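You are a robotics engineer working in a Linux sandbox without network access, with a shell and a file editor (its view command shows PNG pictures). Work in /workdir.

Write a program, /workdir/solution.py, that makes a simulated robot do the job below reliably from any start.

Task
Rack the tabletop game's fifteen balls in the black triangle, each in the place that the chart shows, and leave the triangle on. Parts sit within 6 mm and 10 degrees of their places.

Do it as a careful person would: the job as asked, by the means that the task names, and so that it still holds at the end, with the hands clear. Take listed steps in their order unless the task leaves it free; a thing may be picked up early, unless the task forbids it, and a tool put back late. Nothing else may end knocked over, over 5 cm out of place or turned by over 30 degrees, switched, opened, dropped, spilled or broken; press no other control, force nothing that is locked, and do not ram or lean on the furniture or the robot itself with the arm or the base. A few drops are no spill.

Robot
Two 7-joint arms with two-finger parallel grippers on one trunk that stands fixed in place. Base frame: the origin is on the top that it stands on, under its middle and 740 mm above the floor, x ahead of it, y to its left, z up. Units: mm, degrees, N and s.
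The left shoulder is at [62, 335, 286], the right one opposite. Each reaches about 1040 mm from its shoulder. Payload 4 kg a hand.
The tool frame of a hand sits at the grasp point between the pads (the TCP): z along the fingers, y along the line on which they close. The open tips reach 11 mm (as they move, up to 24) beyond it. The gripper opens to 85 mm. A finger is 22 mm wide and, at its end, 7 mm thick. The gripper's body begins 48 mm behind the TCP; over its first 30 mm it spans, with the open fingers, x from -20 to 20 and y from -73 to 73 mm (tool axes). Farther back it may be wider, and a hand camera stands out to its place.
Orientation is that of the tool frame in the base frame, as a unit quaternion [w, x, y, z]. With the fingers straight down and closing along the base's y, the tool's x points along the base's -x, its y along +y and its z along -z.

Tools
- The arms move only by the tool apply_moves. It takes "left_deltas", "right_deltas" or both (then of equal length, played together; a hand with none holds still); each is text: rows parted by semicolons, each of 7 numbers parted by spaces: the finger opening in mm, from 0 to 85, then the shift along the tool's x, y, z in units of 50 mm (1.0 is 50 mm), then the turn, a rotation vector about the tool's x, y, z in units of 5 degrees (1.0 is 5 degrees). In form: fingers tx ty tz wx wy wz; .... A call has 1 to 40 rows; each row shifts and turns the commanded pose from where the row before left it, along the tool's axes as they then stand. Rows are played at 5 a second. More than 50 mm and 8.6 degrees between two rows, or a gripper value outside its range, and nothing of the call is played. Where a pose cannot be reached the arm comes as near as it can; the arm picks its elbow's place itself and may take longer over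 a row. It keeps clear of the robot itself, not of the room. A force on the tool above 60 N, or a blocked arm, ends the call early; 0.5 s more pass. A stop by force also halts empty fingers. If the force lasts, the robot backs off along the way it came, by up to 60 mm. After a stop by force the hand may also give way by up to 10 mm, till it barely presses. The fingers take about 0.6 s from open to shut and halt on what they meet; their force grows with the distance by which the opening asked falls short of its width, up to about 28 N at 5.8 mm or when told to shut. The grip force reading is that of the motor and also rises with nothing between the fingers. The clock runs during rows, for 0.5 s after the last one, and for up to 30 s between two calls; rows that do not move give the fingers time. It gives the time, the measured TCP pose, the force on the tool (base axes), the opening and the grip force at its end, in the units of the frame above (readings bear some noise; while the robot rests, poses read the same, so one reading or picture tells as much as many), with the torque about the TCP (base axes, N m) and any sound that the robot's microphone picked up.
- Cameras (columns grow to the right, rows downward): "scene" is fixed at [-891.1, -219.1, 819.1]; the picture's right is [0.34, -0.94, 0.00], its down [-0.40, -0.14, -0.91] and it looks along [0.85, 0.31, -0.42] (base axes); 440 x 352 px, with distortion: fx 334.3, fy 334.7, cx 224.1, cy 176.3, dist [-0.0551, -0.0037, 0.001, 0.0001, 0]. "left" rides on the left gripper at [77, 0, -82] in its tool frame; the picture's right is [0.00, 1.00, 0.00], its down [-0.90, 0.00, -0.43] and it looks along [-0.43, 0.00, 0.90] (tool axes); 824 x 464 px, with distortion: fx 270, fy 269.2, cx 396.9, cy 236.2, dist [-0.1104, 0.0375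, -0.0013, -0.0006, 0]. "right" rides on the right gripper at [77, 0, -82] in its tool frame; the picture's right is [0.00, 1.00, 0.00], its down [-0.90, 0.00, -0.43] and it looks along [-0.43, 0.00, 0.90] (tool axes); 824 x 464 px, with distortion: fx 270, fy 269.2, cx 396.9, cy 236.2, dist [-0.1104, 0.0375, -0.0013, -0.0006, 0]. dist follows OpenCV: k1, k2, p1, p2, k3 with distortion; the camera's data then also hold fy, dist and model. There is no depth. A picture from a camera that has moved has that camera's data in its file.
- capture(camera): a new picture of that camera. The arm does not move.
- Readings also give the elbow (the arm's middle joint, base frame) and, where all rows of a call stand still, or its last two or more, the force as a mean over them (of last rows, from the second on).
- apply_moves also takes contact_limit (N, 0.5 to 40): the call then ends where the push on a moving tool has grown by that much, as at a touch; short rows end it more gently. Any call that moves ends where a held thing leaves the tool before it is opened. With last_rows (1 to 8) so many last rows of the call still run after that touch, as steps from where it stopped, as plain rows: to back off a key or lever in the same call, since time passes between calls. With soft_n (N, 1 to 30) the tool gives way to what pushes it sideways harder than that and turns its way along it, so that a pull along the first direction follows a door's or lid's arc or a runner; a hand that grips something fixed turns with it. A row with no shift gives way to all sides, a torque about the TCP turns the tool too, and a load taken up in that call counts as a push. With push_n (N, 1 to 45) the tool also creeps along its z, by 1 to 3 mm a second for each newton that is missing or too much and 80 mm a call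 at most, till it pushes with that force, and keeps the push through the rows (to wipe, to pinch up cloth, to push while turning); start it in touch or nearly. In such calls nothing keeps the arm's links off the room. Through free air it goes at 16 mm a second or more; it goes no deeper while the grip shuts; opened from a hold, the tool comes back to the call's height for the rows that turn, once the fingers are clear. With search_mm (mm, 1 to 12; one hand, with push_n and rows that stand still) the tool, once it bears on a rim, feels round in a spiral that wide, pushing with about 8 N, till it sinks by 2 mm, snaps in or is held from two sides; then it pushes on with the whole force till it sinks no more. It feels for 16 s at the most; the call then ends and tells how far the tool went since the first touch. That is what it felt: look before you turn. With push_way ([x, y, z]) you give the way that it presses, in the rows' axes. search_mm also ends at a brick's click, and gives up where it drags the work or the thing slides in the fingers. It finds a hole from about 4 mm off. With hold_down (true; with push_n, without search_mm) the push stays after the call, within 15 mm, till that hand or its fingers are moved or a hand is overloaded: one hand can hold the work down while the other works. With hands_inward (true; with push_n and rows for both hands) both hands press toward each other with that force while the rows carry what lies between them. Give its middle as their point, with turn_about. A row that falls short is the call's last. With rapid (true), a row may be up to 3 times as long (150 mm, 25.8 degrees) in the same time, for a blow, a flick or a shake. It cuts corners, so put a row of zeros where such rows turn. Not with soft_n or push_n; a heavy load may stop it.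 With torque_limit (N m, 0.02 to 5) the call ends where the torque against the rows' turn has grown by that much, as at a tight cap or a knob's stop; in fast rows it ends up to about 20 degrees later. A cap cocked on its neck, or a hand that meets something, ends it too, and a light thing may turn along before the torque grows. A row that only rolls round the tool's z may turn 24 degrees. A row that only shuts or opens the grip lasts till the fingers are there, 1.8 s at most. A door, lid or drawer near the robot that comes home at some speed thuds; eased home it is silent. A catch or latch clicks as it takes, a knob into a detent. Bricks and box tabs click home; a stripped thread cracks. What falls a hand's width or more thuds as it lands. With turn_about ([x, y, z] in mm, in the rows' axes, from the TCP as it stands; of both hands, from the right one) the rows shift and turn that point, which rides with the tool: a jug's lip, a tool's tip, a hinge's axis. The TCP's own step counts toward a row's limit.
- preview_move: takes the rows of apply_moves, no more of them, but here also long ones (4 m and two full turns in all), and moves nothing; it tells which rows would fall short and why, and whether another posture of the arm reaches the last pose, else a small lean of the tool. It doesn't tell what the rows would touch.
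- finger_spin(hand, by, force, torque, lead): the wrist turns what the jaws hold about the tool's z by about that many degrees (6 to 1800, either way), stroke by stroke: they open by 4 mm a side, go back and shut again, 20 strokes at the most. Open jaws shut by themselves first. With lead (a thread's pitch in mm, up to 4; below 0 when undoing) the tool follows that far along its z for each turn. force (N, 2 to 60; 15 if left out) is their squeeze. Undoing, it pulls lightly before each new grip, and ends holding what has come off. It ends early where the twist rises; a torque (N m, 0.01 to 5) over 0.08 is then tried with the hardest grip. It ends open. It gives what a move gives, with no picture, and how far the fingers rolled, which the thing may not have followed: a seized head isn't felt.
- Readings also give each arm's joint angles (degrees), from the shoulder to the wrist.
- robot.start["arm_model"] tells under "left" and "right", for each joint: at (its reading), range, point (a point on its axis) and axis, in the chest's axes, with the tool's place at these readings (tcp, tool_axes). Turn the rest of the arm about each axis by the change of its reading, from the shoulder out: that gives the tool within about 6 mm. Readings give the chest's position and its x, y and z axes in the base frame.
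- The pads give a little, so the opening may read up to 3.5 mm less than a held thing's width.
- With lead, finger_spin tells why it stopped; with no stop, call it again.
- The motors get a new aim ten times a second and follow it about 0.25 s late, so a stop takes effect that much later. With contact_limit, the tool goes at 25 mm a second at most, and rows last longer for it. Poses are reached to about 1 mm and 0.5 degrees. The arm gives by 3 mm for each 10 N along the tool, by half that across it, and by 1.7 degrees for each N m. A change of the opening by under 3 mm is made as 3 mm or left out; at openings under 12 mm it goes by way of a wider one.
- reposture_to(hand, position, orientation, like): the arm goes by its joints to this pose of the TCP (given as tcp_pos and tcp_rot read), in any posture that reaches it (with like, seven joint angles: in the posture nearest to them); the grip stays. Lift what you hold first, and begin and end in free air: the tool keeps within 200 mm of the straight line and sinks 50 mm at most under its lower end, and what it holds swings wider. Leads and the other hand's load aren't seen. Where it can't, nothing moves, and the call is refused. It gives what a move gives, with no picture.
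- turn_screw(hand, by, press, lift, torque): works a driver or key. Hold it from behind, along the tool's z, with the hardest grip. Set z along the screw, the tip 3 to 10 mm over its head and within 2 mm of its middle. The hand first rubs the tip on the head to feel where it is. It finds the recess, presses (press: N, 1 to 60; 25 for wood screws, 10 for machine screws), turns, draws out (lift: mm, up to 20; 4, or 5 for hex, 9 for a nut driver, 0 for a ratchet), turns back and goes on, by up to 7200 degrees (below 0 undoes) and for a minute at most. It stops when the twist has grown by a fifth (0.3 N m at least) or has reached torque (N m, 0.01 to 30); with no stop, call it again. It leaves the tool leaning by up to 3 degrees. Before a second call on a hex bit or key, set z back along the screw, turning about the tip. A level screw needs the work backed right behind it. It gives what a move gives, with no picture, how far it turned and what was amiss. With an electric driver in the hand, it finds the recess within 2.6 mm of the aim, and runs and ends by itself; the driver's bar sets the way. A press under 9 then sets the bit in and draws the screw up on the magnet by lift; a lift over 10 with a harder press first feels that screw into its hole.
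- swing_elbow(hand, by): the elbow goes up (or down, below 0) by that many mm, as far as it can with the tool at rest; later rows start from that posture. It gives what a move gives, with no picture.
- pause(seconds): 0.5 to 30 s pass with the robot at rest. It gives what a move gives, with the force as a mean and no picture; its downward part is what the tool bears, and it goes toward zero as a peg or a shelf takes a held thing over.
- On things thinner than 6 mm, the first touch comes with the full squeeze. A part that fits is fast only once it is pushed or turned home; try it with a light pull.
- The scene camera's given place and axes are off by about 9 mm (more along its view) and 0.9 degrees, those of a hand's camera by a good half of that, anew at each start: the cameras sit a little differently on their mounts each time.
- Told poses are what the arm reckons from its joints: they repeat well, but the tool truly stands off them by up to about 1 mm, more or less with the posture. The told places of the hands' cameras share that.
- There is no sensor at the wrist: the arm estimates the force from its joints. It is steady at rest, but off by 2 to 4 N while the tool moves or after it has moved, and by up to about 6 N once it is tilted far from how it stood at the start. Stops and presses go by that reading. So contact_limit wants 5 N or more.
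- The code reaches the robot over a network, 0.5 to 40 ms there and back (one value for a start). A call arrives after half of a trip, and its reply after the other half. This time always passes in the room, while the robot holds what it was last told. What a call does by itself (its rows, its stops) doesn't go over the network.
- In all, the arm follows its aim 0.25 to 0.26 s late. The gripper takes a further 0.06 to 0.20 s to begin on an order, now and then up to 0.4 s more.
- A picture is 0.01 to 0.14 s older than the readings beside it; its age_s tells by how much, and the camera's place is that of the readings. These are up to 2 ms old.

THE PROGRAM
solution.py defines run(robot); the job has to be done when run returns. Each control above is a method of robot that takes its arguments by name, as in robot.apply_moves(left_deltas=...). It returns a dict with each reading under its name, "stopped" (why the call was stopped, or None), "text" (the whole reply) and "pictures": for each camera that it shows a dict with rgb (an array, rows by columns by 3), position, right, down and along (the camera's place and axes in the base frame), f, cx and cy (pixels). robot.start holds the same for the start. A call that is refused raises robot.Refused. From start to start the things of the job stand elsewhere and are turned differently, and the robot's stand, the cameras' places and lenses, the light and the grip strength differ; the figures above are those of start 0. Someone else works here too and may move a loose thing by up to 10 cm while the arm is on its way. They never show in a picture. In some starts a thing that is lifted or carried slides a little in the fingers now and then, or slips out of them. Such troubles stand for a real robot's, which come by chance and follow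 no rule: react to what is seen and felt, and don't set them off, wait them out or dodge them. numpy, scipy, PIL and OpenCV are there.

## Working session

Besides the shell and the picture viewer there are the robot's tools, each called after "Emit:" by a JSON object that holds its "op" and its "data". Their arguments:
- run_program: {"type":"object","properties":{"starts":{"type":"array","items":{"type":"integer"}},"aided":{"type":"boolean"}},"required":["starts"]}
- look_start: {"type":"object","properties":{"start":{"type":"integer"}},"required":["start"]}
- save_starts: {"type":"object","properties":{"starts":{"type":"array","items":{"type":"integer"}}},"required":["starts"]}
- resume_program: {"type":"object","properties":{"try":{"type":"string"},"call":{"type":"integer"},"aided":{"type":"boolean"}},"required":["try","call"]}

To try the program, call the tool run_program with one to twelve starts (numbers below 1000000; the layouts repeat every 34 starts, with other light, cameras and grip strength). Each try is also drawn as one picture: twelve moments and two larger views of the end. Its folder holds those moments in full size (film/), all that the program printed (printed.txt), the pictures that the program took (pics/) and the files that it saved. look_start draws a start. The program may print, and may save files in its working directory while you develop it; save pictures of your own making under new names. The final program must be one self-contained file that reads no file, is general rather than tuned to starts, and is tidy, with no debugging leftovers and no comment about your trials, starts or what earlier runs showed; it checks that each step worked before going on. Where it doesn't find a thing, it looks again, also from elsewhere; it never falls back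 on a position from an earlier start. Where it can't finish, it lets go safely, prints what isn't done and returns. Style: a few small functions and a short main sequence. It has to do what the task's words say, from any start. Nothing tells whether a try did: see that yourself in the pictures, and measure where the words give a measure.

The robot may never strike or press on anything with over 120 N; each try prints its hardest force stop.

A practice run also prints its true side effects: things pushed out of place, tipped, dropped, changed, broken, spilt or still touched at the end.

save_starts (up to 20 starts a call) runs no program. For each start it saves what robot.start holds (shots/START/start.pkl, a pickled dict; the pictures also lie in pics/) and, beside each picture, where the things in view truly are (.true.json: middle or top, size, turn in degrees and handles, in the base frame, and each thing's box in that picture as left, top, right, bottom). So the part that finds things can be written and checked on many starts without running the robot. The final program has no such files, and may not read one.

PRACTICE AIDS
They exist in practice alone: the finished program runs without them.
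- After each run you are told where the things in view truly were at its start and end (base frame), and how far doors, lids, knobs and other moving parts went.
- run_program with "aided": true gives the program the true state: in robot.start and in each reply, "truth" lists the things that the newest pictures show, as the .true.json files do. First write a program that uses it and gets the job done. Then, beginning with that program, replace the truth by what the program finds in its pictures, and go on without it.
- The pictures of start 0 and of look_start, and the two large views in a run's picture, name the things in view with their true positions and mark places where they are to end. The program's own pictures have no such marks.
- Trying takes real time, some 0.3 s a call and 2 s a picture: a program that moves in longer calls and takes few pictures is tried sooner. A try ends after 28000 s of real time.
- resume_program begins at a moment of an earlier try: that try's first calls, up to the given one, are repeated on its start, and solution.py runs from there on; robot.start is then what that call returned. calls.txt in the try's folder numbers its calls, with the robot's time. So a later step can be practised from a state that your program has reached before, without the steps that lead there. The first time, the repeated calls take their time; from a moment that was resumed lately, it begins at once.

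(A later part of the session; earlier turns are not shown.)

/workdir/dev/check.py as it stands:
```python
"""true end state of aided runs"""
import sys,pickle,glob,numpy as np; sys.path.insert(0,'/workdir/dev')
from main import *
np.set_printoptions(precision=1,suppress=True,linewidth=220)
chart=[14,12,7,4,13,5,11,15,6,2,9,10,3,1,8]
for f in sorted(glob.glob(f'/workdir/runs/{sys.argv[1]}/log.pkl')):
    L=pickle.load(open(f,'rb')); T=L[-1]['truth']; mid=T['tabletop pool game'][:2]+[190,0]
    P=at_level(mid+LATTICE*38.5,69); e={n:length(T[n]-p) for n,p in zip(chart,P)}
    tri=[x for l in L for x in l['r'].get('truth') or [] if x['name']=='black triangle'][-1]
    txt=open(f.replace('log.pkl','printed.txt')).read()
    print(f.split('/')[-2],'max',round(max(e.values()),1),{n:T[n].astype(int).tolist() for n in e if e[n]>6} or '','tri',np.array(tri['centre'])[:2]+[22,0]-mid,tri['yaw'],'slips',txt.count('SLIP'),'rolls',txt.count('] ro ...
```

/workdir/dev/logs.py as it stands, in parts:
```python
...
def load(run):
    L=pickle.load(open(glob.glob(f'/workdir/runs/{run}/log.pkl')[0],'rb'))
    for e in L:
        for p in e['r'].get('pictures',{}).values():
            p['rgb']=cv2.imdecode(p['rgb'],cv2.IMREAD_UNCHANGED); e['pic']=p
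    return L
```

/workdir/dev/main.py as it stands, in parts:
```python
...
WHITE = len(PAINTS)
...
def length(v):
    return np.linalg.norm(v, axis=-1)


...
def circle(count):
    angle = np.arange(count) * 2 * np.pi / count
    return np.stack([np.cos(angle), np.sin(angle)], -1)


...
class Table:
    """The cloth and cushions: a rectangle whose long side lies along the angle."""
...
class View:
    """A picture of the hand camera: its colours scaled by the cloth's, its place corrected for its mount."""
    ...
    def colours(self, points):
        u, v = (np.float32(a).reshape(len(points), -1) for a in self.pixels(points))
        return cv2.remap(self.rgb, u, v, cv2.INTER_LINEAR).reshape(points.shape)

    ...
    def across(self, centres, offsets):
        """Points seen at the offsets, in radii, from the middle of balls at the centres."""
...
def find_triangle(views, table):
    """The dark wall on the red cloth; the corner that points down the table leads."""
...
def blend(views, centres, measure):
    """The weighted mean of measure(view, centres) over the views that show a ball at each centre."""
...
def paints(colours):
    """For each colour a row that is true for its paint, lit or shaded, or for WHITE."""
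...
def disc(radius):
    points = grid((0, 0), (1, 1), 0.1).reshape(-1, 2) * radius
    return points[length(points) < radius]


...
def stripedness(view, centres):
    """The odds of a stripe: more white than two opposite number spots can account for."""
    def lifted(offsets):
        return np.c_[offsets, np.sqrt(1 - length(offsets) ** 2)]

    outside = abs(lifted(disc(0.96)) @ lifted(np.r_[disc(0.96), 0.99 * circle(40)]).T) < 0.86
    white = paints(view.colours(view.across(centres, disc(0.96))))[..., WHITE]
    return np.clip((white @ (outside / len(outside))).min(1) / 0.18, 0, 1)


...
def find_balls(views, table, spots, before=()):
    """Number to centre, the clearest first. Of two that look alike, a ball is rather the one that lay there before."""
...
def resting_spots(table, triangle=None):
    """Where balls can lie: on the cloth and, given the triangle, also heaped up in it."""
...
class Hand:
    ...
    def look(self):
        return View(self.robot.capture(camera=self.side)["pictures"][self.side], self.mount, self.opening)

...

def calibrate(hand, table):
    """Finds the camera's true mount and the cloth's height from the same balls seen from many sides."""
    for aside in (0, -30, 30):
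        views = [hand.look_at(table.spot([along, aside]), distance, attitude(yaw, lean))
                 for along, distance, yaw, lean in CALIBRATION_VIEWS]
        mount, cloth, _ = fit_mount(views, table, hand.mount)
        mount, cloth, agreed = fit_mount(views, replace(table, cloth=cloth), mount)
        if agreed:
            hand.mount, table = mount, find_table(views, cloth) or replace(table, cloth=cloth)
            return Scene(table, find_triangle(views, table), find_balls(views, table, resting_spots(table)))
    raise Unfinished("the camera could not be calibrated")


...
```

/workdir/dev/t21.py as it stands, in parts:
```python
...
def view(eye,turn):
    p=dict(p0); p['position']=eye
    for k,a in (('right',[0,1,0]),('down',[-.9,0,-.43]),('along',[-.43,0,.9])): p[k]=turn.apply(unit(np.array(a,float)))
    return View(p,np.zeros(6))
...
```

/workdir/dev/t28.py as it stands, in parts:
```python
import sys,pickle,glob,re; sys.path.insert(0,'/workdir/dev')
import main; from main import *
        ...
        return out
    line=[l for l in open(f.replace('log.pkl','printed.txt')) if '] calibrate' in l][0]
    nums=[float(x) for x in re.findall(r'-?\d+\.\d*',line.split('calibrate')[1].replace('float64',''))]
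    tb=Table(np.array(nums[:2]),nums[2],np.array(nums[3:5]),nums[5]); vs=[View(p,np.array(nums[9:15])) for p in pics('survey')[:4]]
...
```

View /tmp/ph.png

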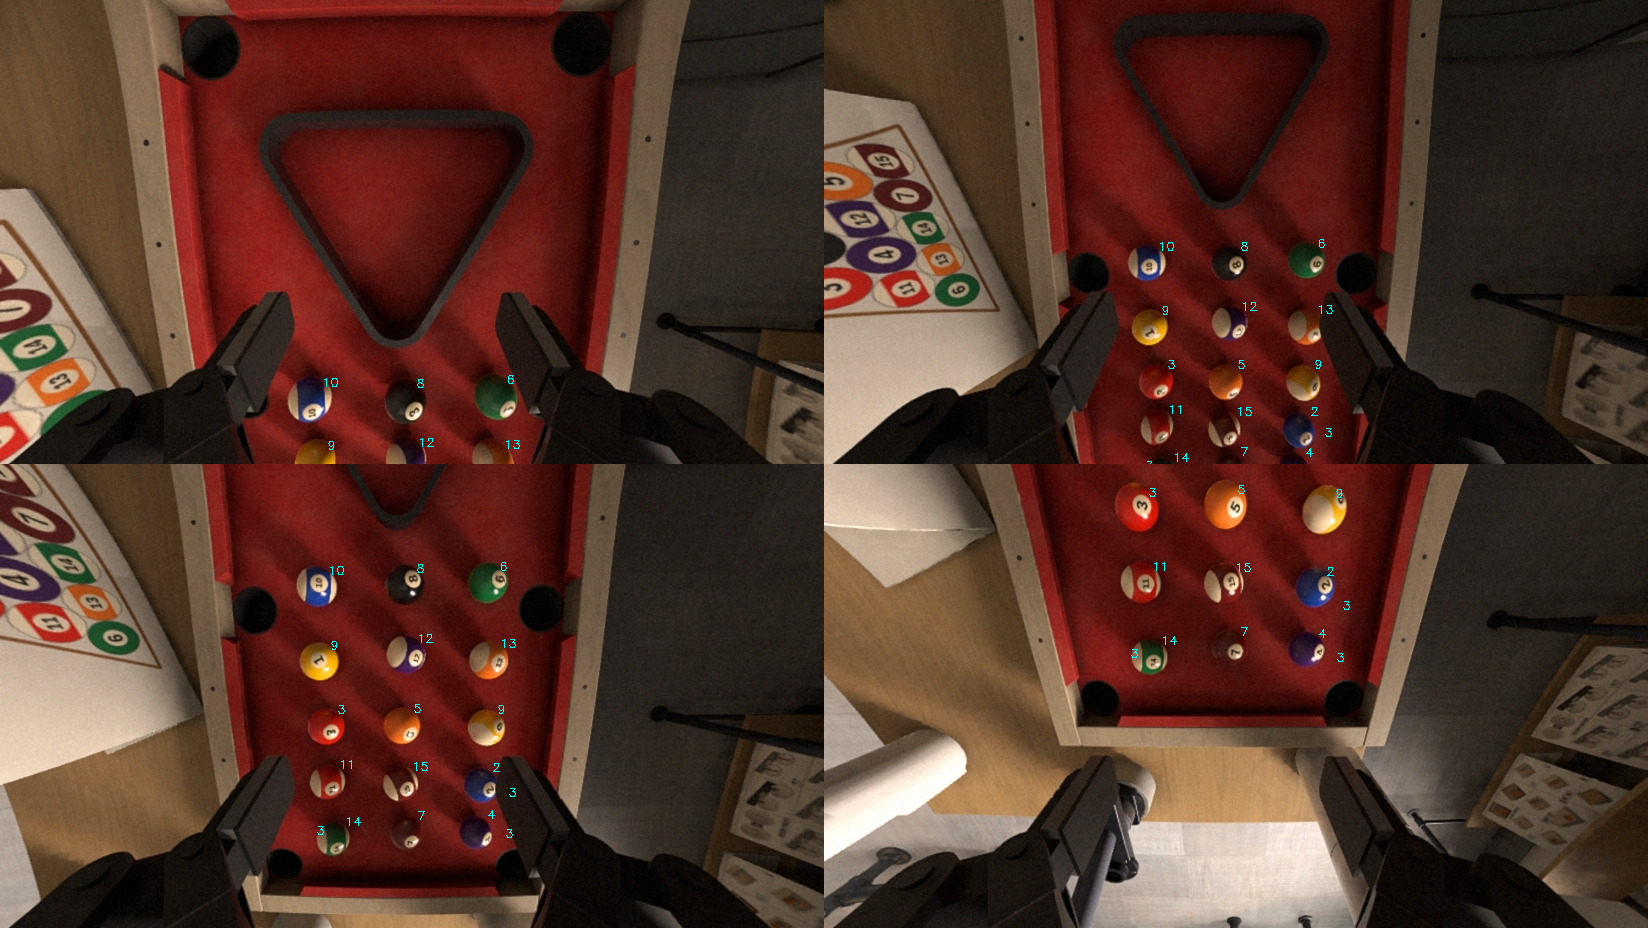

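```bash
cd /workdir; cat dev/logs.py; cat > dev/t29.py <<'EOF'
import sys,pickle,glob,re; sys.path.insert(0,'/workdir/dev')
import main; from main import *
np.set_printoptions(precision=2,suppress=True,linewidth=200)
chart=[14,12,7,4,13,5,11,15,6,2,9,10,3,1,8]
def raw(view, centres):
    def lifted(offsets):
        return np.c_[offsets, np.sqrt(1 - length(offsets) ** 2)]
    outside = abs(lifted(disc(0.96)) @ lifted(np.r_[disc(0.96), 0.99 * circle(40)]).T) < 0.86
    white = paints(view.colours(view.across(centres, disc(0.96))))[..., WHITE]
    return (white @ (outside / len(outside))).min(1)
out=[]
for f in sorted(glob.glob('/workdir/runs/01[2-4]*/log.pkl'))[int(sys.argv[1])::2]:
    if '013' in f: continue
    L=pickle.load(open(f,'rb'))
    P=[e['r']['pictures']['right'] for e in L if e['name']=='capture' and 'survey' in e['who']]
    line=[l for l in open(f.replace('log.pkl','printed.txt')) if '] calibrate' in l][0]
    nums=[float(x) for x in re.findall(r'-?\d+\.\d*',line.split('calibrate')[1].replace('float64',''))]
    tb=Table(np.array(nums[:2]),nums[2],np.array(nums[3:5]),nums[5])
    for k in (0,len(P)//4-1):
        vs=[View(dict(p,rgb=cv2.imdecode(p['rgb'],-1)),np.array(nums[9:15])) for p in P[4*k:4*k+4]]
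        B=find_balls(vs,tb,resting_spots(tb,find_triangle(vs,tb)))
        c=np.array([B[n] for n in range(1,16)]); s=blend(vs,c,raw)[:,0]
        print(f.split('/')[-2][4:],k,'solid',s[:8],'stripe',s[8:],'gap',(s[8:]-s[:7]).min().round(2))
        out.append((f,k,vs,B))
pickle.dump(out,open(f'/tmp/sv{sys.argv[1]}.pkl','wb'))
EOF
(python3 dev/t29.py 0 > /tmp/a.txt & python3 dev/t29.py 1 > /tmp/b.txt; wait; cat /tmp/a.txt /tmp/b.txt)
```

```text
import pickle, cv2, glob
def load(run):
    L=pickle.load(open(glob.glob(f'/workdir/runs/{run}/log.pkl')[0],'rb'))
    for e in L:
        for p in e['r'].get('pictures',{}).values():
            p['rgb']=cv2.imdecode(p['rgb'],cv2.IMREAD_UNCHANGED); e['pic']=p
    return L
start15 0 solid [0.03 0.03 0.02 0.02 0.04 0.02 0.01 0.02] stripe [0.44 0.3  0.27 0.39 0.41 0.31 0.33] gap 0.25
start15 16 solid [0.01 0.   0.01 0.02 0.01 0.   0.02 0.02] stripe [0.22 0.24 0.31 0.33 0.18 0.33 0.28] gap 0.17
start18 0 solid [0.06 0.   0.01 0.   0.05 0.   0.02 0.03] stripe [0.41 0.25 0.26 0.36 0.36 0.27 0.3 ] gap 0.25
start18 15 solid [0.01 0.   0.   0.   0.   0.01 0.02 0.01] stripe [0.19 0.22 0.28 0.28 0.19 0.28 0.28] gap 0.18
start20 0 solid [0.   0.   0.01 0.01 0.04 0.   0.02 0.  ] stripe [0.4  0.27 0.27 0.38 0.38 0.29 0.33] gap 0.25
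start20 15 solid [0.   0.   0.   0.01 0.01 0.01 0.04 0.01] stripe [0.22 0.22 0.27 0.29 0.18 0.28 0.26] gap 0.17
start22 0 solid [0.02 0.02 0.03 0.01 0.06 0.01 0.02 0.02] stripe [0.43 0.3  0.29 0.38 0.38 0.29 0.35] gap 0.27
start22 15 solid [0.01 0.   0.   0.02 0.02 0.   0.05 0.02] stripe [0.23 0.25 0.28 0.3  0.19 0.3  0.29] gap 0.18
start24 0 solid [0.05 0.03 0.01 0.03 0.03 0.03 0.01 0.03] stripe [0.5  0.3  0.3  0.38 0.43 0.29 0.36] gap 0.26
start24 15 solid [0.02 0.   0.01 0.03 0.01 0.   0.02 0.03] stripe [0.23 0.22 0.29 0.29 0.2  0.28 0.26] gap 0.19
start28 0 solid [0.03 0.03 0.03 0.02 0.04 0.01 0.02 0.02] stripe [0.45 0.3  0.33 0.4  0.42 0.3  0.37] gap 0.27
start28 16 solid [0.01 0.   0.   0.01 0.02 0.01 0.03 0.02] stripe [0.23 0.21 0.29 0.32 0.2  0.32 0.31] gap 0.19
start1040 0 solid [0.   0.   0.02 0.   0.06 0.   0.   0.03] stripe [0.41 0.25 0.27 0.37 0.39 0.28 0.3 ] gap 0.25
start1040 15 solid [0.01 0.   0.   0.   0.01 0.01 0.02 0.03] stripe [0.22 0.21 0.26 0.29 0.18 0.27 0.27] gap 0.17
start2077 0 solid [0.   0.   0.02 0.01 0.03 0.   0.01 0.  ] stripe [0.4  0.25 0.25 0.36 0.38 0.26 0.29] gap 0.23
start2077 16 solid [0.   0.   0.01 0.01 0.01 0.01 0.04 0.  ] stripe [0.22 0.22 0.27 0.29 0.2  0.26 0.28] gap 0.2
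start31415 0 solid [0.11 0.06 0.01 0.03 0.08 0.02 0.01 0.02] stripe [0.51 0.32 0.3  0.41 0.44 0.28 0.37] gap 0.26
start31415 15 solid [0.03 0.   0.01 0.02 0.01 0.   0.03 0.02] stripe [0.21 0.24 0.27 0.27 0.19 0.32 0.27] gap 0.18
start48213 0 solid [0.   0.   0.02 0.01 0.04 0.   0.01 0.03] stripe [0.39 0.25 0.25 0.38 0.35 0.28 0.3 ] gap 0.23
start48213 16 solid [0.01 0.   0.   0.01 0.01 0.   0.03 0.02] stripe [0.21 0.22 0.27 0.3  0.17 0.3  0.28] gap 0.17
start662607 0 solid [0.03 0.02 0.02 0.01 0.04 0.02 0.01 0.02] stripe [0.42 0.27 0.27 0.36 0.38 0.27 0.33] gap 0.25
start662607 16 solid [0.01 0.   0.   0.02 0.01 0.01 0.03 0.01] stripe [0.21 0.23 0.3  0.31 0.21 0.28 0.28] gap 0.2
start90210 0 solid [0.11 0.05 0.01 0.03 0.07 0.03 0.01 0.03] stripe [0.53 0.32 0.28 0.38 0.45 0.31 0.36] gap 0.27
start90210 15 solid [0.02 0.   0.02 0.03 0.01 0.   0.03 0.02] stripe [0.22 0.25 0.28 0.3  0.22 0.31 0.27] gap 0.2
start17 0 solid [0.   0.   0.   0.01 0.04 0.   0.   0.01] stripe [0.42 0.25 0.26 0.36 0.39 0.28 0.31] gap 0.25
start17 15 solid [0.   0.   0.   0.   0.01 0.01 0.02 0.  ] stripe [0.21 0.18 0.27 0.27 0.19 0.27 0.26] gap 0.18
start19 0 solid [0.12 0.03 0.01 0.03 0.07 0.03 0.   0.04] stripe [0.53 0.31 0.28 0.38 0.43 0.28 0.34] gap 0.26
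start19 15 solid [0.02 0.   0.01 0.03 0.01 0.01 0.03 0.02] stripe [0.21 0.24 0.27 0.28 0.2  0.31 0.28] gap 0.19
start21 0 solid [0.   0.   0.01 0.   0.03 0.   0.01 0.03] stripe [0.42 0.25 0.27 0.37 0.35 0.28 0.31] gap 0.25
start21 15 solid [0.01 0.   0.   0.01 0.01 0.01 0.04 0.02] stripe [0.21 0.19 0.28 0.3  0.2  0.29 0.28] gap 0.19
start23 0 solid [0.03 0.02 0.03 0.01 0.04 0.02 0.02 0.02] stripe [0.41 0.3  0.27 0.36 0.39 0.27 0.32] gap 0.25
start23 17 solid [0.01 0.   0.01 0.02 0.01 0.01 0.04 0.01] stripe [0.21 0.23 0.27 0.29 0.19 0.3  0.28] gap 0.18
start25 0 solid [0.   0.01 0.02 0.03 0.03 0.02 0.01 0.03] stripe [0.37 0.22 0.23 0.34 0.32 0.25 0.29] gap 0.21
start25 15 solid [0.02 0.   0.01 0.02 0.01 0.01 0.05 0.01] stripe [0.19 0.23 0.27 0.29 0.19 0.26 0.28] gap 0.17
start31 0 solid [0.03 0.02 0.03 0.01 0.04 0.02 0.   0.03] stripe [0.41 0.27 0.28 0.35 0.38 0.28 0.31] gap 0.25
start31 15 solid [0.01 0.   0.   0.02 0.01 0.01 0.03 0.01] stripe [0.21 0.22 0.28 0.31 0.2  0.3  0.27] gap 0.19
start123456 0 solid [0.01 0.   0.01 0.   0.04 0.   0.01 0.  ] stripe [0.42 0.28 0.3  0.4  0.4  0.29 0.36] gap 0.28
start123456 15 solid [0.   0.   0.   0.   0.   0.01 0.03 0.  ] stripe [0.22 0.26 0.31 0.31 0.2  0.29 0.31] gap 0.2
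start271828 0 solid [0.   0.   0.03 0.03 0.04 0.   0.03 0.02] stripe [0.41 0.23 0.25 0.35 0.36 0.28 0.32] gap 0.22
start271828 15 solid [0.01 0.   0.01 0.02 0.   0.01 0.03 0.  ] stripe [0.22 0.19 0.29 0.29 0.19 0.28 0.29] gap 0.19
start404040 0 solid [0.   0.   0.   0.01 0.03 0.   0.01 0.  ] stripe [0.41 0.27 0.28 0.38 0.36 0.31 0.33] gap 0.27
start404040 15 solid [0.   0.   0.   0.   0.   0.01 0.01 0.  ] stripe [0.2  0.24 0.28 0.3  0.21 0.29 0.29] gap 0.2
start555555 0 solid [0.02 0.01 0.02 0.01 0.03 0.01 0.01 0.02] stripe [0.4  0.27 0.26 0.35 0.35 0.27 0.31] gap 0.24
start555555 15 solid [0.01 0.   0.   0.02 0.01 0.   0.04 0.  ] stripe [0.21 0.23 0.27 0.3  0.18 0.29 0.28] gap 0.17
start808081 0 solid [0.   0.   0.02 0.03 0.03 0.   0.01 0.03] stripe [0.36 0.22 0.24 0.32 0.31 0.25 0.28] gap 0.22
start808081 15 solid [0.   0.   0.   0.   0.   0.   0.04 0.01] stripe [0.2  0.18 0.25 0.27 0.16 0.24 0.25] gap 0.16
start999983 0 solid [0.05 0.03 0.01 0.01 0.03 0.02 0.   0.02] stripe [0.43 0.3  0.28 0.36 0.39 0.28 0.33] gap 0.26
start999983 15 solid [0.02 0.   0.   0.02 0.01 0.01 0.02 0.01] stripe [0.21 0.21 0.28 0.29 0.21 0.27 0.27] gap 0.19
```

```bash
cd /workdir; sed -i 's|.min(1) / 0.18, 0, 1)|.min(1) / 0.25, 0, 1)|' dev/main.py; grep -n "0.25, 0, 1" dev/main.py; cat dev/main.py dev/tail.py dev/faults2.py > solution.py
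```

```text
383:    return np.clip((white @ (outside / len(outside))).min(1) / 0.25, 0, 1)
```

Emit:
{"op": "run_program", "data": {"starts": [205,215,202,204], "aided": true}}

```text
start 205: the program ran to its end; ended at 665 s after 482 calls; force stops 0; side effects: none; picture: runs/016_start205/film.png
truly, at the start (base frame, mm): mini one ball middle [505.0, -85.0, 69.0], turned 26.0 degrees; mini nine ball middle [434.0, -259.0, 69.0], turned 32.0 degrees; mini two ball middle [367.0, -258.0, 69.0], turned 34.0 degrees; mini three ball middle [436.0, -89.0, 69.0], turned -9.0 degrees; mini eight ball middle [579.0, -172.0, 69.0], turned 17.0 degrees; mini ten ball middle [579.0, -86.0, 69.0], turned -3.0 degrees; mini eleven ball middle [371.0, -85.0, 69.0], turned -4.0 degrees; mini four ball middle [304.0, -256.0, 69.0], turned 5.0 degrees; mini twelve ball middle [511.0, -173.0, 69.0], turned -18.0 degrees; mini five ball middle [437.0, -169.0, 69.0], turned -29.0 degrees; mini six ball middle [581.0, -253.0, 69.0], turned -3.0 degrees; mini thirteen ball middle [506.0, -257.0, 69.0], turned -17.0 degrees; mini fourteen ball middle [295.0, -86.0, 69.0], turned -9.0 degrees; mini seven ball middle [305.0, -174.0, 69.0], turned -1.0 degrees; mini fifteen ball middle [370.0, -167.0, 69.0], turned 15.0 degrees; tabletop pool game middle [560.0, -165.0, 38.0], turned 0.0 degrees
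truly, at the end (base frame, mm): mini one ball middle [661.0, -162.0, 69.0], turned 25.0 degrees; mini nine ball middle [695.0, -181.0, 69.0], turned 91.0 degrees; mini two ball middle [695.0, -142.0, 69.0], turned -26.0 degrees; mini three ball middle [727.0, -202.0, 69.0], turned -9.0 degrees; mini eight ball middle [729.0, -162.0, 69.0], turned 17.0 degrees; mini ten ball middle [729.0, -124.0, 69.0], turned -4.0 degrees; mini eleven ball middle [762.0, -221.0, 69.0], turned 57.0 degrees; mini four ball middle [762.0, -183.0, 69.0], turned 64.0 degrees; mini twelve ball middle [762.0, -143.0, 69.0], turned -107.0 degrees; mini five ball middle [762.0, -105.0, 69.0], turned -88.0 degrees; mini six ball middle [794.0, -241.0, 69.0], turned -63.0 degrees; mini thirteen ball middle [796.0, -201.0, 69.0], turned -78.0 degrees; mini fourteen ball middle [795.0, -163.0, 69.0], turned -9.0 degrees; mini seven ball middle [795.0, -125.0, 69.0], turned 59.0 degrees; mini fifteen ball middle [796.0, -86.0, 69.0], turned 74.0 degrees; tabletop pool game middle [560.0, -165.0, 38.0], turned 0.0 degrees
 1.2] max 2.2 J3 8
Done: all fifteen balls are in their places.
clock 664.8 calls 482 pictures 157
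................................................................................................................................................................................................................................................................................................................................................................................................................................................................................................................................................................................................................................................................................................................................................................................................................................................................................................................................................................................................................................................................................................................................................................................................................................................................................................................................................................................................................................................................................................................................................................................................................................................................................................................................................................................................................................................................................................................................................................................................................................................................................................................................................................................................................................................................................................................................................................................................................................................................................................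

start 215: the program ran to its end; ended at 672 s after 482 calls; force stops 0; side effects: none; picture: runs/016_start215/film.png
truly, at the start (base frame, mm): mini one ball middle [505.0, -85.0, 69.0], turned 26.0 degrees; mini nine ball middle [434.0, -259.0, 69.0], turned 32.0 degrees; mini two ball middle [367.0, -258.0, 69.0], turned 34.0 degrees; mini three ball middle [436.0, -89.0, 69.0], turned -9.0 degrees; mini eight ball middle [578.0, -173.0, 69.0], turned 17.0 degrees; mini ten ball middle [579.0, -86.0, 69.0], turned -4.0 degrees; mini eleven ball middle [371.0, -86.0, 69.0], turned -4.0 degrees; mini four ball middle [304.0, -256.0, 69.0], turned 5.0 degrees; mini twelve ball middle [511.0, -173.0, 69.0], turned -18.0 degrees; mini five ball middle [437.0, -169.0, 69.0], turned -29.0 degrees; mini six ball middle [581.0, -253.0, 69.0], turned -3.0 degrees; mini thirteen ball middle [506.0, -257.0, 69.0], turned -17.0 degrees; mini fourteen ball middle [295.0, -87.0, 69.0], turned -9.0 degrees; mini seven ball middle [305.0, -174.0, 69.0], turned -1.0 degrees; mini fifteen ball middle [370.0, -167.0, 69.0], turned 15.0 degrees; tabletop pool game middle [560.0, -165.0, 38.0], turned 0.0 degrees
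truly, at the end (base frame, mm): mini one ball middle [662.0, -164.0, 69.0], turned 24.0 degrees; mini nine ball middle [694.0, -184.0, 69.0], turned 94.0 degrees; mini two ball middle [695.0, -144.0, 69.0], turned -24.0 degrees; mini three ball middle [728.0, -203.0, 69.0], turned -9.0 degrees; mini eight ball middle [728.0, -165.0, 69.0], turned 16.0 degrees; mini ten ball middle [729.0, -125.0, 69.0], turned -4.0 degrees; mini eleven ball middle [762.0, -222.0, 69.0], turned 56.0 degrees; mini four ball middle [763.0, -184.0, 69.0], turned 64.0 degrees; mini twelve ball middle [763.0, -145.0, 69.0], turned -16.0 degrees; mini five ball middle [762.0, -105.0, 69.0], turned -87.0 degrees; mini six ball middle [795.0, -242.0, 69.0], turned -62.0 degrees; mini thirteen ball middle [796.0, -204.0, 69.0], turned -78.0 degrees; mini fourteen ball middle [796.0, -165.0, 69.0], turned -9.0 degrees; mini seven ball middle [796.0, -126.0, 69.0], turned 58.0 degrees; mini fifteen ball middle [796.0, -87.0, 69.0], turned 74.0 degrees; tabletop pool game middle [560.0, -165.0, 38.0], turned 0.0 degrees
0.2] max 1.5 J3 15
Done: all fifteen balls are in their places.
clock 672.0 calls 482 pictures 157
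................................................................................................................................................................................................................................................................................................................................................................................................................................................................................................................................................................................................................................................................................................................................................................................................................................................................................................................................................................................................................................................................................................................................................................................................................................................................................................................................................................................................................................................................................................................................................................................................................................................................................................................................................................................................................................................................................................................................................................................................................................................................................................................................................................................................................................................................................................................................................................................................................................................................................................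

start 202: the program ran to its end; ended at 569 s after 406 calls; force stops 0; side effects: none; picture: runs/016_start202/film.png
truly, at the start (base frame, mm): mini one ball middle [455.0, -85.0, 69.0], turned 26.0 degrees; mini nine ball middle [384.0, -259.0, 69.0], turned 32.0 degrees; mini two ball middle [317.0, -258.0, 69.0], turned 34.0 degrees; mini three ball middle [386.0, -89.0, 69.0], turned -9.0 degrees; mini eight ball middle [529.0, -172.0, 69.0], turned 17.0 degrees; mini ten ball middle [529.0, -86.0, 69.0], turned -3.0 degrees; mini eleven ball middle [321.0, -85.0, 69.0], turned -4.0 degrees; mini four ball middle [254.0, -256.0, 69.0], turned 5.0 degrees; mini twelve ball middle [461.0, -173.0, 69.0], turned -18.0 degrees; mini five ball middle [387.0, -169.0, 69.0], turned -29.0 degrees; mini six ball middle [531.0, -253.0, 69.0], turned -3.0 degrees; mini thirteen ball middle [456.0, -257.0, 69.0], turned -17.0 degrees; mini fourteen ball middle [245.0, -87.0, 69.0], turned -9.0 degrees; mini seven ball middle [255.0, -174.0, 69.0], turned -1.0 degrees; mini fifteen ball middle [320.0, -167.0, 69.0], turned 15.0 degrees; rack chart middle [534.0, 236.0, 120.0], turned -24.0 degrees
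truly, at the end (base frame, mm): mini one ball middle [609.0, -164.0, 69.0], turned 22.0 degrees; mini nine ball middle [642.0, -184.0, 69.0], turned -119.0 degrees; mini two ball middle [641.0, -144.0, 69.0], turned -23.0 degrees; mini three ball middle [676.0, -203.0, 69.0], turned -9.0 degrees; mini eight ball middle [674.0, -163.0, 69.0], turned 39.0 degrees; mini ten ball middle [673.0, -124.0, 69.0], turned -6.0 degrees; mini eleven ball middle [710.0, -222.0, 69.0], turned 55.0 degrees; mini twelve ball middle [710.0, -145.0, 69.0], turned -17.0 degrees; mini five ball middle [708.0, -103.0, 69.0], turned -89.0 degrees; mini six ball middle [744.0, -240.0, 69.0], turned -61.0 degrees; mini thirteen ball middle [744.0, -202.0, 69.0], turned -76.0 degrees; mini fifteen ball middle [742.0, -85.0, 69.0], turned 74.0 degrees; tabletop pool game middle [510.0, -165.0, 38.0], turned 0.0 degrees; rack chart middle [534.0, 236.0, 120.0], turned -24.0 degrees
1.5] max 2.1 J3 29
Done: all fifteen balls are in their places.
clock 569.4 calls 406 pictures 131
...............................................................................................................................................................................................................................................................................................................................................................................................................................................................................................................................................................................................................................................................................................................................................................................................................................................................................................................................................................................................................................................................................................................................................................................................................................................................................................................................................................................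.................................................................................................................................................................................................................................................................................................................................................................................................................................................................................................................................................................................................................................................................................................................................................................................................................................................................................................................................................................................................................................................................................................................

start 204: the program ran to its end; ended at 797 s after 630 calls; force stops 0; side effects: none; picture: runs/016_start204/film.png
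truly, at the start (base frame, mm): mini one ball middle [455.0, -85.0, 69.0], turned 26.0 degrees; mini nine ball middle [384.0, -259.0, 69.0], turned 32.0 degrees; mini two ball middle [317.0, -258.0, 69.0], turned 34.0 degrees; mini three ball middle [386.0, -89.0, 69.0], turned -9.0 degrees; mini eight ball middle [528.0, -173.0, 69.0], turned 17.0 degrees; mini ten ball middle [529.0, -86.0, 69.0], turned -4.0 degrees; mini eleven ball middle [321.0, -86.0, 69.0], turned -4.0 degrees; mini four ball middle [254.0, -256.0, 69.0], turned 5.0 degrees; mini twelve ball middle [461.0, -173.0, 69.0], turned -18.0 degrees; mini five ball middle [387.0, -169.0, 69.0], turned -29.0 degrees; mini six ball middle [531.0, -253.0, 69.0], turned -3.0 degrees; mini thirteen ball middle [456.0, -257.0, 69.0], turned -17.0 degrees; mini fourteen ball middle [245.0, -87.0, 69.0], turned -9.0 degrees; mini seven ball middle [255.0, -174.0, 69.0], turned -1.0 degrees; mini fifteen ball middle [320.0, -167.0, 69.0], turned 15.0 degrees; tabletop pool game middle [510.0, -165.0, 38.0], turned 0.0 degrees
truly, at the end (base frame, mm): mini one ball middle [612.0, -165.0, 69.0], turned 25.0 degrees; mini nine ball middle [645.0, -184.0, 69.0], turned 91.0 degrees; mini two ball middle [645.0, -146.0, 69.0], turned -26.0 degrees; mini three ball middle [678.0, -204.0, 69.0], turned -9.0 degrees; mini eight ball middle [678.0, -165.0, 69.0], turned 17.0 degrees; mini ten ball middle [677.0, -126.0, 69.0], turned -4.0 degrees; mini eleven ball middle [711.0, -223.0, 69.0], turned 56.0 degrees; mini four ball middle [712.0, -183.0, 69.0], turned 63.0 degrees; mini twelve ball middle [711.0, -145.0, 69.0], turned -18.0 degrees; mini five ball middle [711.0, -107.0, 69.0], turned -88.0 degrees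; mini six ball middle [745.0, -243.0, 69.0], turned -64.0 degrees; mini thirteen ball middle [746.0, -200.0, 69.0], turned -77.0 degrees; mini fourteen ball middle [746.0, -161.0, 69.0], turned -10.0 degrees; mini seven ball middle [509.0, -12.0, 37.0], turned 11.0 degrees; mini fifteen ball middle [745.0, -88.0, 69.0], turned 15.0 degrees; tabletop pool game middle [510.0, -165.0, 38.0], turned 0.0 degrees
 1.1] max 2.0 J3 -4
Not done: balls [7] are not in their places
clock 796.9 calls 630 pictures 259
.................................................................................................................................................................................................................................................................................................................................................................................................................................................................................................................................................................................................................................................................................................................................................................................................................................................................................................................................................................................................................................................................................................................................................................................................................................................................................................................................................................................................................................................................................................................................................................................................................................................................................................................................................................................................................................................................................................................................................................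...............................................................................................................................................................................................................................................................................................................................................................................................................................................................................................................................
```

```bash
cd /workdir; for s in 205 215 202; do echo == $s; grep -E "roll|STOP|SLIP|Done|Not" runs/016_start$s/printed.txt | cut -c1-170; done; python3 dev/check.py '016*'; python3 - <<'EOF'
import pickle,numpy as np
np.set_printoptions(precision=1,suppress=True)
for s in (205,215,202):
    L=pickle.load(open(f'/workdir/runs/016_start{s}/log.pkl','rb'))
    for i,e in enumerate(L):
        if 'roll' in e['who']:
            r=e['r']; print(s,i,{k:v for k,v in e['args'].items() if k!='right_deltas'},r['clock'],np.array(r['right_tcp_pos']),np.array(r['right_force']),r['stopped'])
EOF
```

```text
== 205
[116s #74 cpu0.0] roll (12, array([ 663.4, -165.4,   70.2]), array([12.8,  2.3,  0. ]), array([ 676., -163.,   69.])) J3 1
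[134s #87 cpu0.0] roll (12, array([ 675.7, -163.3,   70.2]), array([12.8,  2.3,  0. ]), array([ 689., -161.,   69.])) J3 4
[430s #302 cpu0.0] roll (5, array([ 757.2, -106.9,   70.2]), array([4.7, 1.7, 0. ]), array([ 762., -105.,   69.])) J3 6
Done: all fifteen balls are in their places.
== 215
[118s #74 cpu0.0] roll (12, array([ 661.6, -164. ,   69.2]), array([12.8,  2.3,  0. ]), array([ 674., -162.,   69.])) J3 1
[137s #87 cpu0.0] roll (12, array([ 674.3, -161.3,   69.2]), array([12.8,  2.3,  0. ]), array([ 688., -160.,   69.])) J3 5
[592s #417 cpu0.0] roll (2, array([ 690.7, -145.7,   69.2]), array([4.7, 1.7, 0. ]), array([ 695., -145.,   69.])) J3 4
Done: all fifteen balls are in their places.
== 202
   SLIP 9 [ 761.1 -185.5   67.5]
   STOP ['drop', 'rise', 'move'] stopped in row 2 (right hand): the held thing left the tool; the commanded pose is now the measured one [-1.7, 0.4, -1.0] [734.2, -164.5,
   SLIP 1 [ 734.2 -165.2   67.5]
   SLIP 8 [ 722.  -122.3   67.5]
Done: all fifteen balls are in their places.
016_start202 max 5.4  tri [-2.  2.] 91.0 slips 3 rolls 0 picks 20 failed 0 stops 1 ['Done: all fifteen balls are in their places.']
016_start204 max 263.8 {7: [509, -12, 37]} tri [0. 0.] 90.0 slips 1 rolls 0 picks 15 failed 0 stops 0 ['Not done: balls [7] are not in their places']
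016_start205 max 3.8  tri [0. 2.] 90.0 slips 0 rolls 3 picks 22 failed 1 stops 0 ['Done: all fifteen balls are in their places.']
016_start215 max 2.4  tri [1. 1.] 90.0 slips 0 rolls 3 picks 22 failed 1 stops 0 ['Done: all fifteen balls are in their places.']
205 69 {} 107.7 [ 656.3 -165.9  133.6] [ 0.4  1.5 -0.7] None
205 70 {'contact_limit': 14} 109.6 [ 656.6 -166.9  112.2] [0.9 1.6 0.1] None
205 71 {'push_n': 7} 110.5 [ 657.9 -166.7  111.5] [-0.6  1.6  4.9] None
205 72 {'push_n': 7} 113.5 [ 683.3 -161.6  111.1] [-0.8  1.2  6.2] None
205 73 {} 115.6 [ 682.6 -162.   159.8] [-1.   0.9 -1.3] None
205 82 {} 125.6 [ 669.2 -164.7  133.3] [0.6 0.3 0.1] None
205 83 {'contact_limit': 14} 127.5 [ 668.9 -163.7  112. ] [0.2 1.8 1.6] None
205 84 {'push_n': 7} 128.4 [ 669.8 -163.9  111.4] [-0.4  1.5  3.6] None
205 85 {'push_n': 7} 131.4 [ 696.5 -159.1  111.4] [-0.5  1.1  7.8] None
205 86 {} 133.5 [ 695.6 -159.5  158.9] [-0.1  1.9 -0.9] None
205 297 {} 423.6 [ 751.1 -109.2  133.6] [1.  0.9 0.5] None
205 298 {'contact_limit': 14} 425.5 [ 751.3 -109.6  112.4] [-0.3  1.9  0.9] None
205 299 {'push_n': 7} 426.4 [ 752.3 -108.4  111. ] [0.4 0.8 3.9] None
205 300 {'push_n': 7} 428.1 [ 762.9 -104.9  111.4] [-1.4  0.9  7. ] None
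205 301 {} 430.2 [ 761.3 -105.4  157.5] [-0.5  2.4 -1. ] None
215 69 {} 110.1 [ 655.9 -164.7  133.4] [0.  3.1 2.1] None
215 70 {'contact_limit': 14} 112.1 [ 655.7 -164.5  111.8] [-0.9  2.2  3.1] None
215 71 {'push_n': 7} 113.0 [ 656.1 -164.4  111.5] [-1.   2.2  5.5] None
215 72 {'push_n': 7} 115.9 [ 682.8 -160.   111.8] [0.5 0.1 8.6] None
215 73 {} 118.1 [ 681.1 -159.9  158.7] [ 1.2 -0.2 -0.7] None
215 82 {} 128.7 [ 668.  -162.7  132.7] [-0.6  0.2  0.5] None
215 83 {'contact_limit': 14} 130.6 [ 668.3 -162.1  112. ] [-0.7  1.3  2.9] None
215 84 {'push_n': 7} 131.5 [ 668.8 -161.9  111.8] [-0.1  1.9  5.6] None
215 85 {'push_n': 7} 134.5 [ 694.8 -157.8  111.8] [-2.  1.  6.] None
215 86 {} 136.6 [ 693.9 -157.9  159.7] [0.  0.9 1.1] None
215 412 {} 585.4 [ 687.5 -147.1  131.9] [-0.6  0.6  1.1] None
215 413 {'contact_limit': 14} 587.3 [ 688.8 -146.3  111.9] [-0.2  2.2  1.4] None
215 414 {'push_n': 7} 588.2 [ 689.2 -146.2  111.7] [0.3 1.5 4.8] None
215 415 {'push_n': 7} 590.0 [ 699.1 -142.8  111.7] [-2.3  0.6  5.9] None
215 416 {} 592.1 [ 698.  -142.8  158. ] [-0.3  1.3 -0.5] None
```

```bash
cd /workdir; awk 'length>120{print FILENAME": "FNR": "length}' dev/main.py; python3 - <<'EOF'
import ast
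t=ast.parse(open('/workdir/dev/main.py').read())
for n in ast.walk(t):
    if isinstance(n,(ast.FunctionDef,ast.ClassDef)) and not ast.get_docstring(n): print(n.lineno,n.name,end='; ')
print()
print(sorted([(n.end_lineno-n.lineno+1,n.name) for n in ast.walk(t) if isinstance(n,ast.FunctionDef)])[-10:])
EOF
python3 -m pyflakes dev/main.py 2>&1 | head; sed -n 1,60p dev/main.py
```

```text
dev/main.py: 321: 123
dev/main.py: 704: 123
59 length; 63 unit; 67 circle; 72 turned; 77 at_level; 82 grid; 149 Scene; 358 disc; 363 paint_shares; 561 clear_left_arm; 569 locate_table; 666 can_grip; 686 wall_in_place; 816 run; 106 rest; 109 spot; 116 pockets; 126 places; 139 reach; 154 others; 157 raised; 160 in_triangle; 198 __init__; 205 remount; 210 pixels; 226 sees_ball; 229 colours; 330 measure; 350 hue; 378 lifted; 493 __init__; 531 set_fingers; 535 rise; 544 holds_ball; 547 look; 550 look_from; 599 misses; 658 shortfall; 
[(14, 'fit_wall'), (14, 'pick'), (15, 'fit_mount'), (15, 'put'), (17, 'find_triangle'), (18, 'move'), (18, 'survey'), (19, 'rack_balls'), (19, 'tidy'), (22, 'read_chart')]
python3.13: No module named pyflakes
"""Racks the fifteen balls of the tabletop pool game in the triangle, as the chart shows.

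The right hand does the work and its camera the seeing. Before each ball the whole table is looked
over anew, so whatever has rolled, slipped or been moved is dealt with as it lies. Units: mm, degrees.
"""
from collections import Counter
from dataclasses import dataclass, replace

import cv2
import numpy as np
from scipy.optimize import least_squares, linear_sum_assignment
from scipy.spatial.transform import Rotation

# The game.
RADIUS = 19.0
CLOTH_HEIGHT = 50.0                     # nominal; measured with the camera
RAIL_HEIGHT, CUSHION_WIDTH = 26.0, 22.0
POCKET_INSET, POCKET_RADIUS = 34.0, 26.0
WALL_HEIGHT, WALL_INNER, WALL_OUTER = 24.0, 21.0, 28.0      # radii about the corner balls
PITCH = 38.7                            # shares the triangle's slack among the balls
CHART_PITCH = 0.158                     # of a side of the chart's outline
CLOTH = np.array([0.59, 0.19, 0.20])    # colours are shares of the balls' white
PAINTS = np.array([[0.88, 0.72, 0.12], [0.19, 0.27, 0.66], [0.82, 0.19, 0.16],    # yellow, blue, red
                   [0.28, 0.19, 0.47], [0.90, 0.49, 0.20], [0.17, 0.45, 0.29],    # purple, orange, green
                   [0.40, 0.18, 0.18], [0.17, 0.16, 0.17]])                       # maroon, black
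WHITE = len(PAINTS)
LEAST_LIKENESS = 0.92                   # roundness and ballness of a ball add up to more
# Places as (row, seat), in an order that leaves the fingers room; only the middle is shut in.
PLACES = [(4, 2), (3, 2), (4, 3), (3, 1), (4, 1), (3, 3), (3, 0), (4, 4), (4, 0),
          (1, 1), (1, 0), (2, 2), (2, 0), (0, 0), (2, 1)]
LATTICE = np.array([[(row - 8 / 3) * 0.75 ** 0.5, seat - row / 2] for row, seat in PLACES])

# The robot.
SHOULDER = np.array([62.0, -335.0])
POSTURE = [0, 25, -15, 90, 10, 60, -30]
WRIST, WRIST_NEAR, WRIST_FAR = 328.0, 310.0, 700.0
CAMERA = np.array([77.0, 0.0, -82.0])
TIP, GRIP_DEPTH = 23.0, 4.5             # the tips pass the TCP and a held ball's middle by these
SHUT_TIP = 5.5                          # the shut tips pass that middle by this
HOLD = np.array([0.0, 0.0, TIP - GRIP_DEPTH])
WIDE, AROUND, LOOSE, SHUT = 85, 48, 43, 0
UP = np.array([0.0, 0.0, 1.0])
CARRY = 46.0                            # lifts a ball clear of the others
STROKE = 13.0                           # the fingertips can roll a ball this far
TOLERANCE = 4.5                         # a ball that is seen farther from its place is put right
MOST_STEPS, MOST_TRIES = 70, 8          # in all, and to fetch one ball
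# (along the table, distance, yaw, lean)
CALIBRATION_VIEWS = [(-80, 260, -135, (-10, 10)), (-80, 330, -90, (-15, 15)), (-80, 240, -45, (0, 0)),
                     (-80, 290, 0, (-25, 0)), (40, 260, 0, (18, 0)), (-80, 240, 45, (-5, 10)),
                     (-80, 330, 90, (-10, -15)), (-80, 260, 135, (-10, -10))]


class Unfinished(Exception):
    """The job cannot go on."""


# ---------------------------------------------------------------- geometry

def length(v):
    return np.linalg.norm(v, axis=-1)
```

```bash
cd /workdir; ls start0 start0/pics shots | head -40; f=$(ls shots/*/pics/*right*.true.json | head -1); python3 -c "
import json,sys
t=json.load(open('$f')); 
print(json.dumps(t)[:1500])"
```

```text
shots:
0
1
10
11
12
13
14
15
16
17
18
19
2
20
21
22
23
24
25
26
27
28
29
3
30
31
32
33
4
5
6
7
8
9

start0:
pics

start0/pics:
{"time_s": 0.0, "things": [{"name": "mini one ball", "centre": [455.0, -85.0, 69.0], "size": [38.0, 38.0, 38.0], "yaw": 26.0, "tilt": 73, "foot_top_z": [45.0, 93.0], "box": [622, 139, 660, 171]}, {"name": "mini nine ball", "centre": [384.0, -259.0, 69.0], "size": [38.0, 38.0, 38.0], "yaw": 32.0, "tilt": 53, "foot_top_z": [42.0, 96.0], "box": [506, 72, 543, 109]}, {"name": "mini two ball", "centre": [317.0, -258.0, 69.0], "size": [38.0, 38.0, 38.0], "yaw": 34.0, "tilt": 71, "foot_top_z": [45.0, 93.0], "box": [515, -2, 556, 44]}, {"name": "mini three ball", "centre": [386.0, -89.0, 69.0], "size": [38.0, 38.0, 38.0], "yaw": -9.0, "tilt": 60, "foot_top_z": [43.0, 95.0], "box": [637, 78, 684, 113]}, {"name": "mini eight ball", "centre": [529.0, -172.0, 69.0], "size": [38.0, 38.0, 38.0], "yaw": 17.0, "tilt": 66, "foot_top_z": [44.0, 94.0], "box": [550, 194, 581, 221]}, {"name": "mini ten ball", "centre": [529.0, -86.0, 69.0], "size": [38.0,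 38.0, 38.0], "yaw": -3.0, "tilt": 67, "foot_top_z": [44.0, 94.0], "box": [605, 194, 637, 221]}, {"name": "mini eleven ball", "centre": [321.0, -85.0, 69.0], "size": [38.0, 38.0, 38.0], "yaw": -4.0, "tilt": 60, "foot_top_z": [43.0, 95.0], "box": [663, -5, 731, 50]}, {"name": "mini four ball", "centre": [254.0, -256.0, 69.0], "size": [38.0, 38.0, 38.0], "yaw": 5.0, "tilt": 54, "foot_top_z": [42.0, 96.0], "box": [529, -64, 575, -30]}, {"name": "mini twelve ball", "centre": [461.0, -173.0, 69.0], "size": [38.0, 38.0, 38.0], "yaw": -18.0, "tilt": 56,
```

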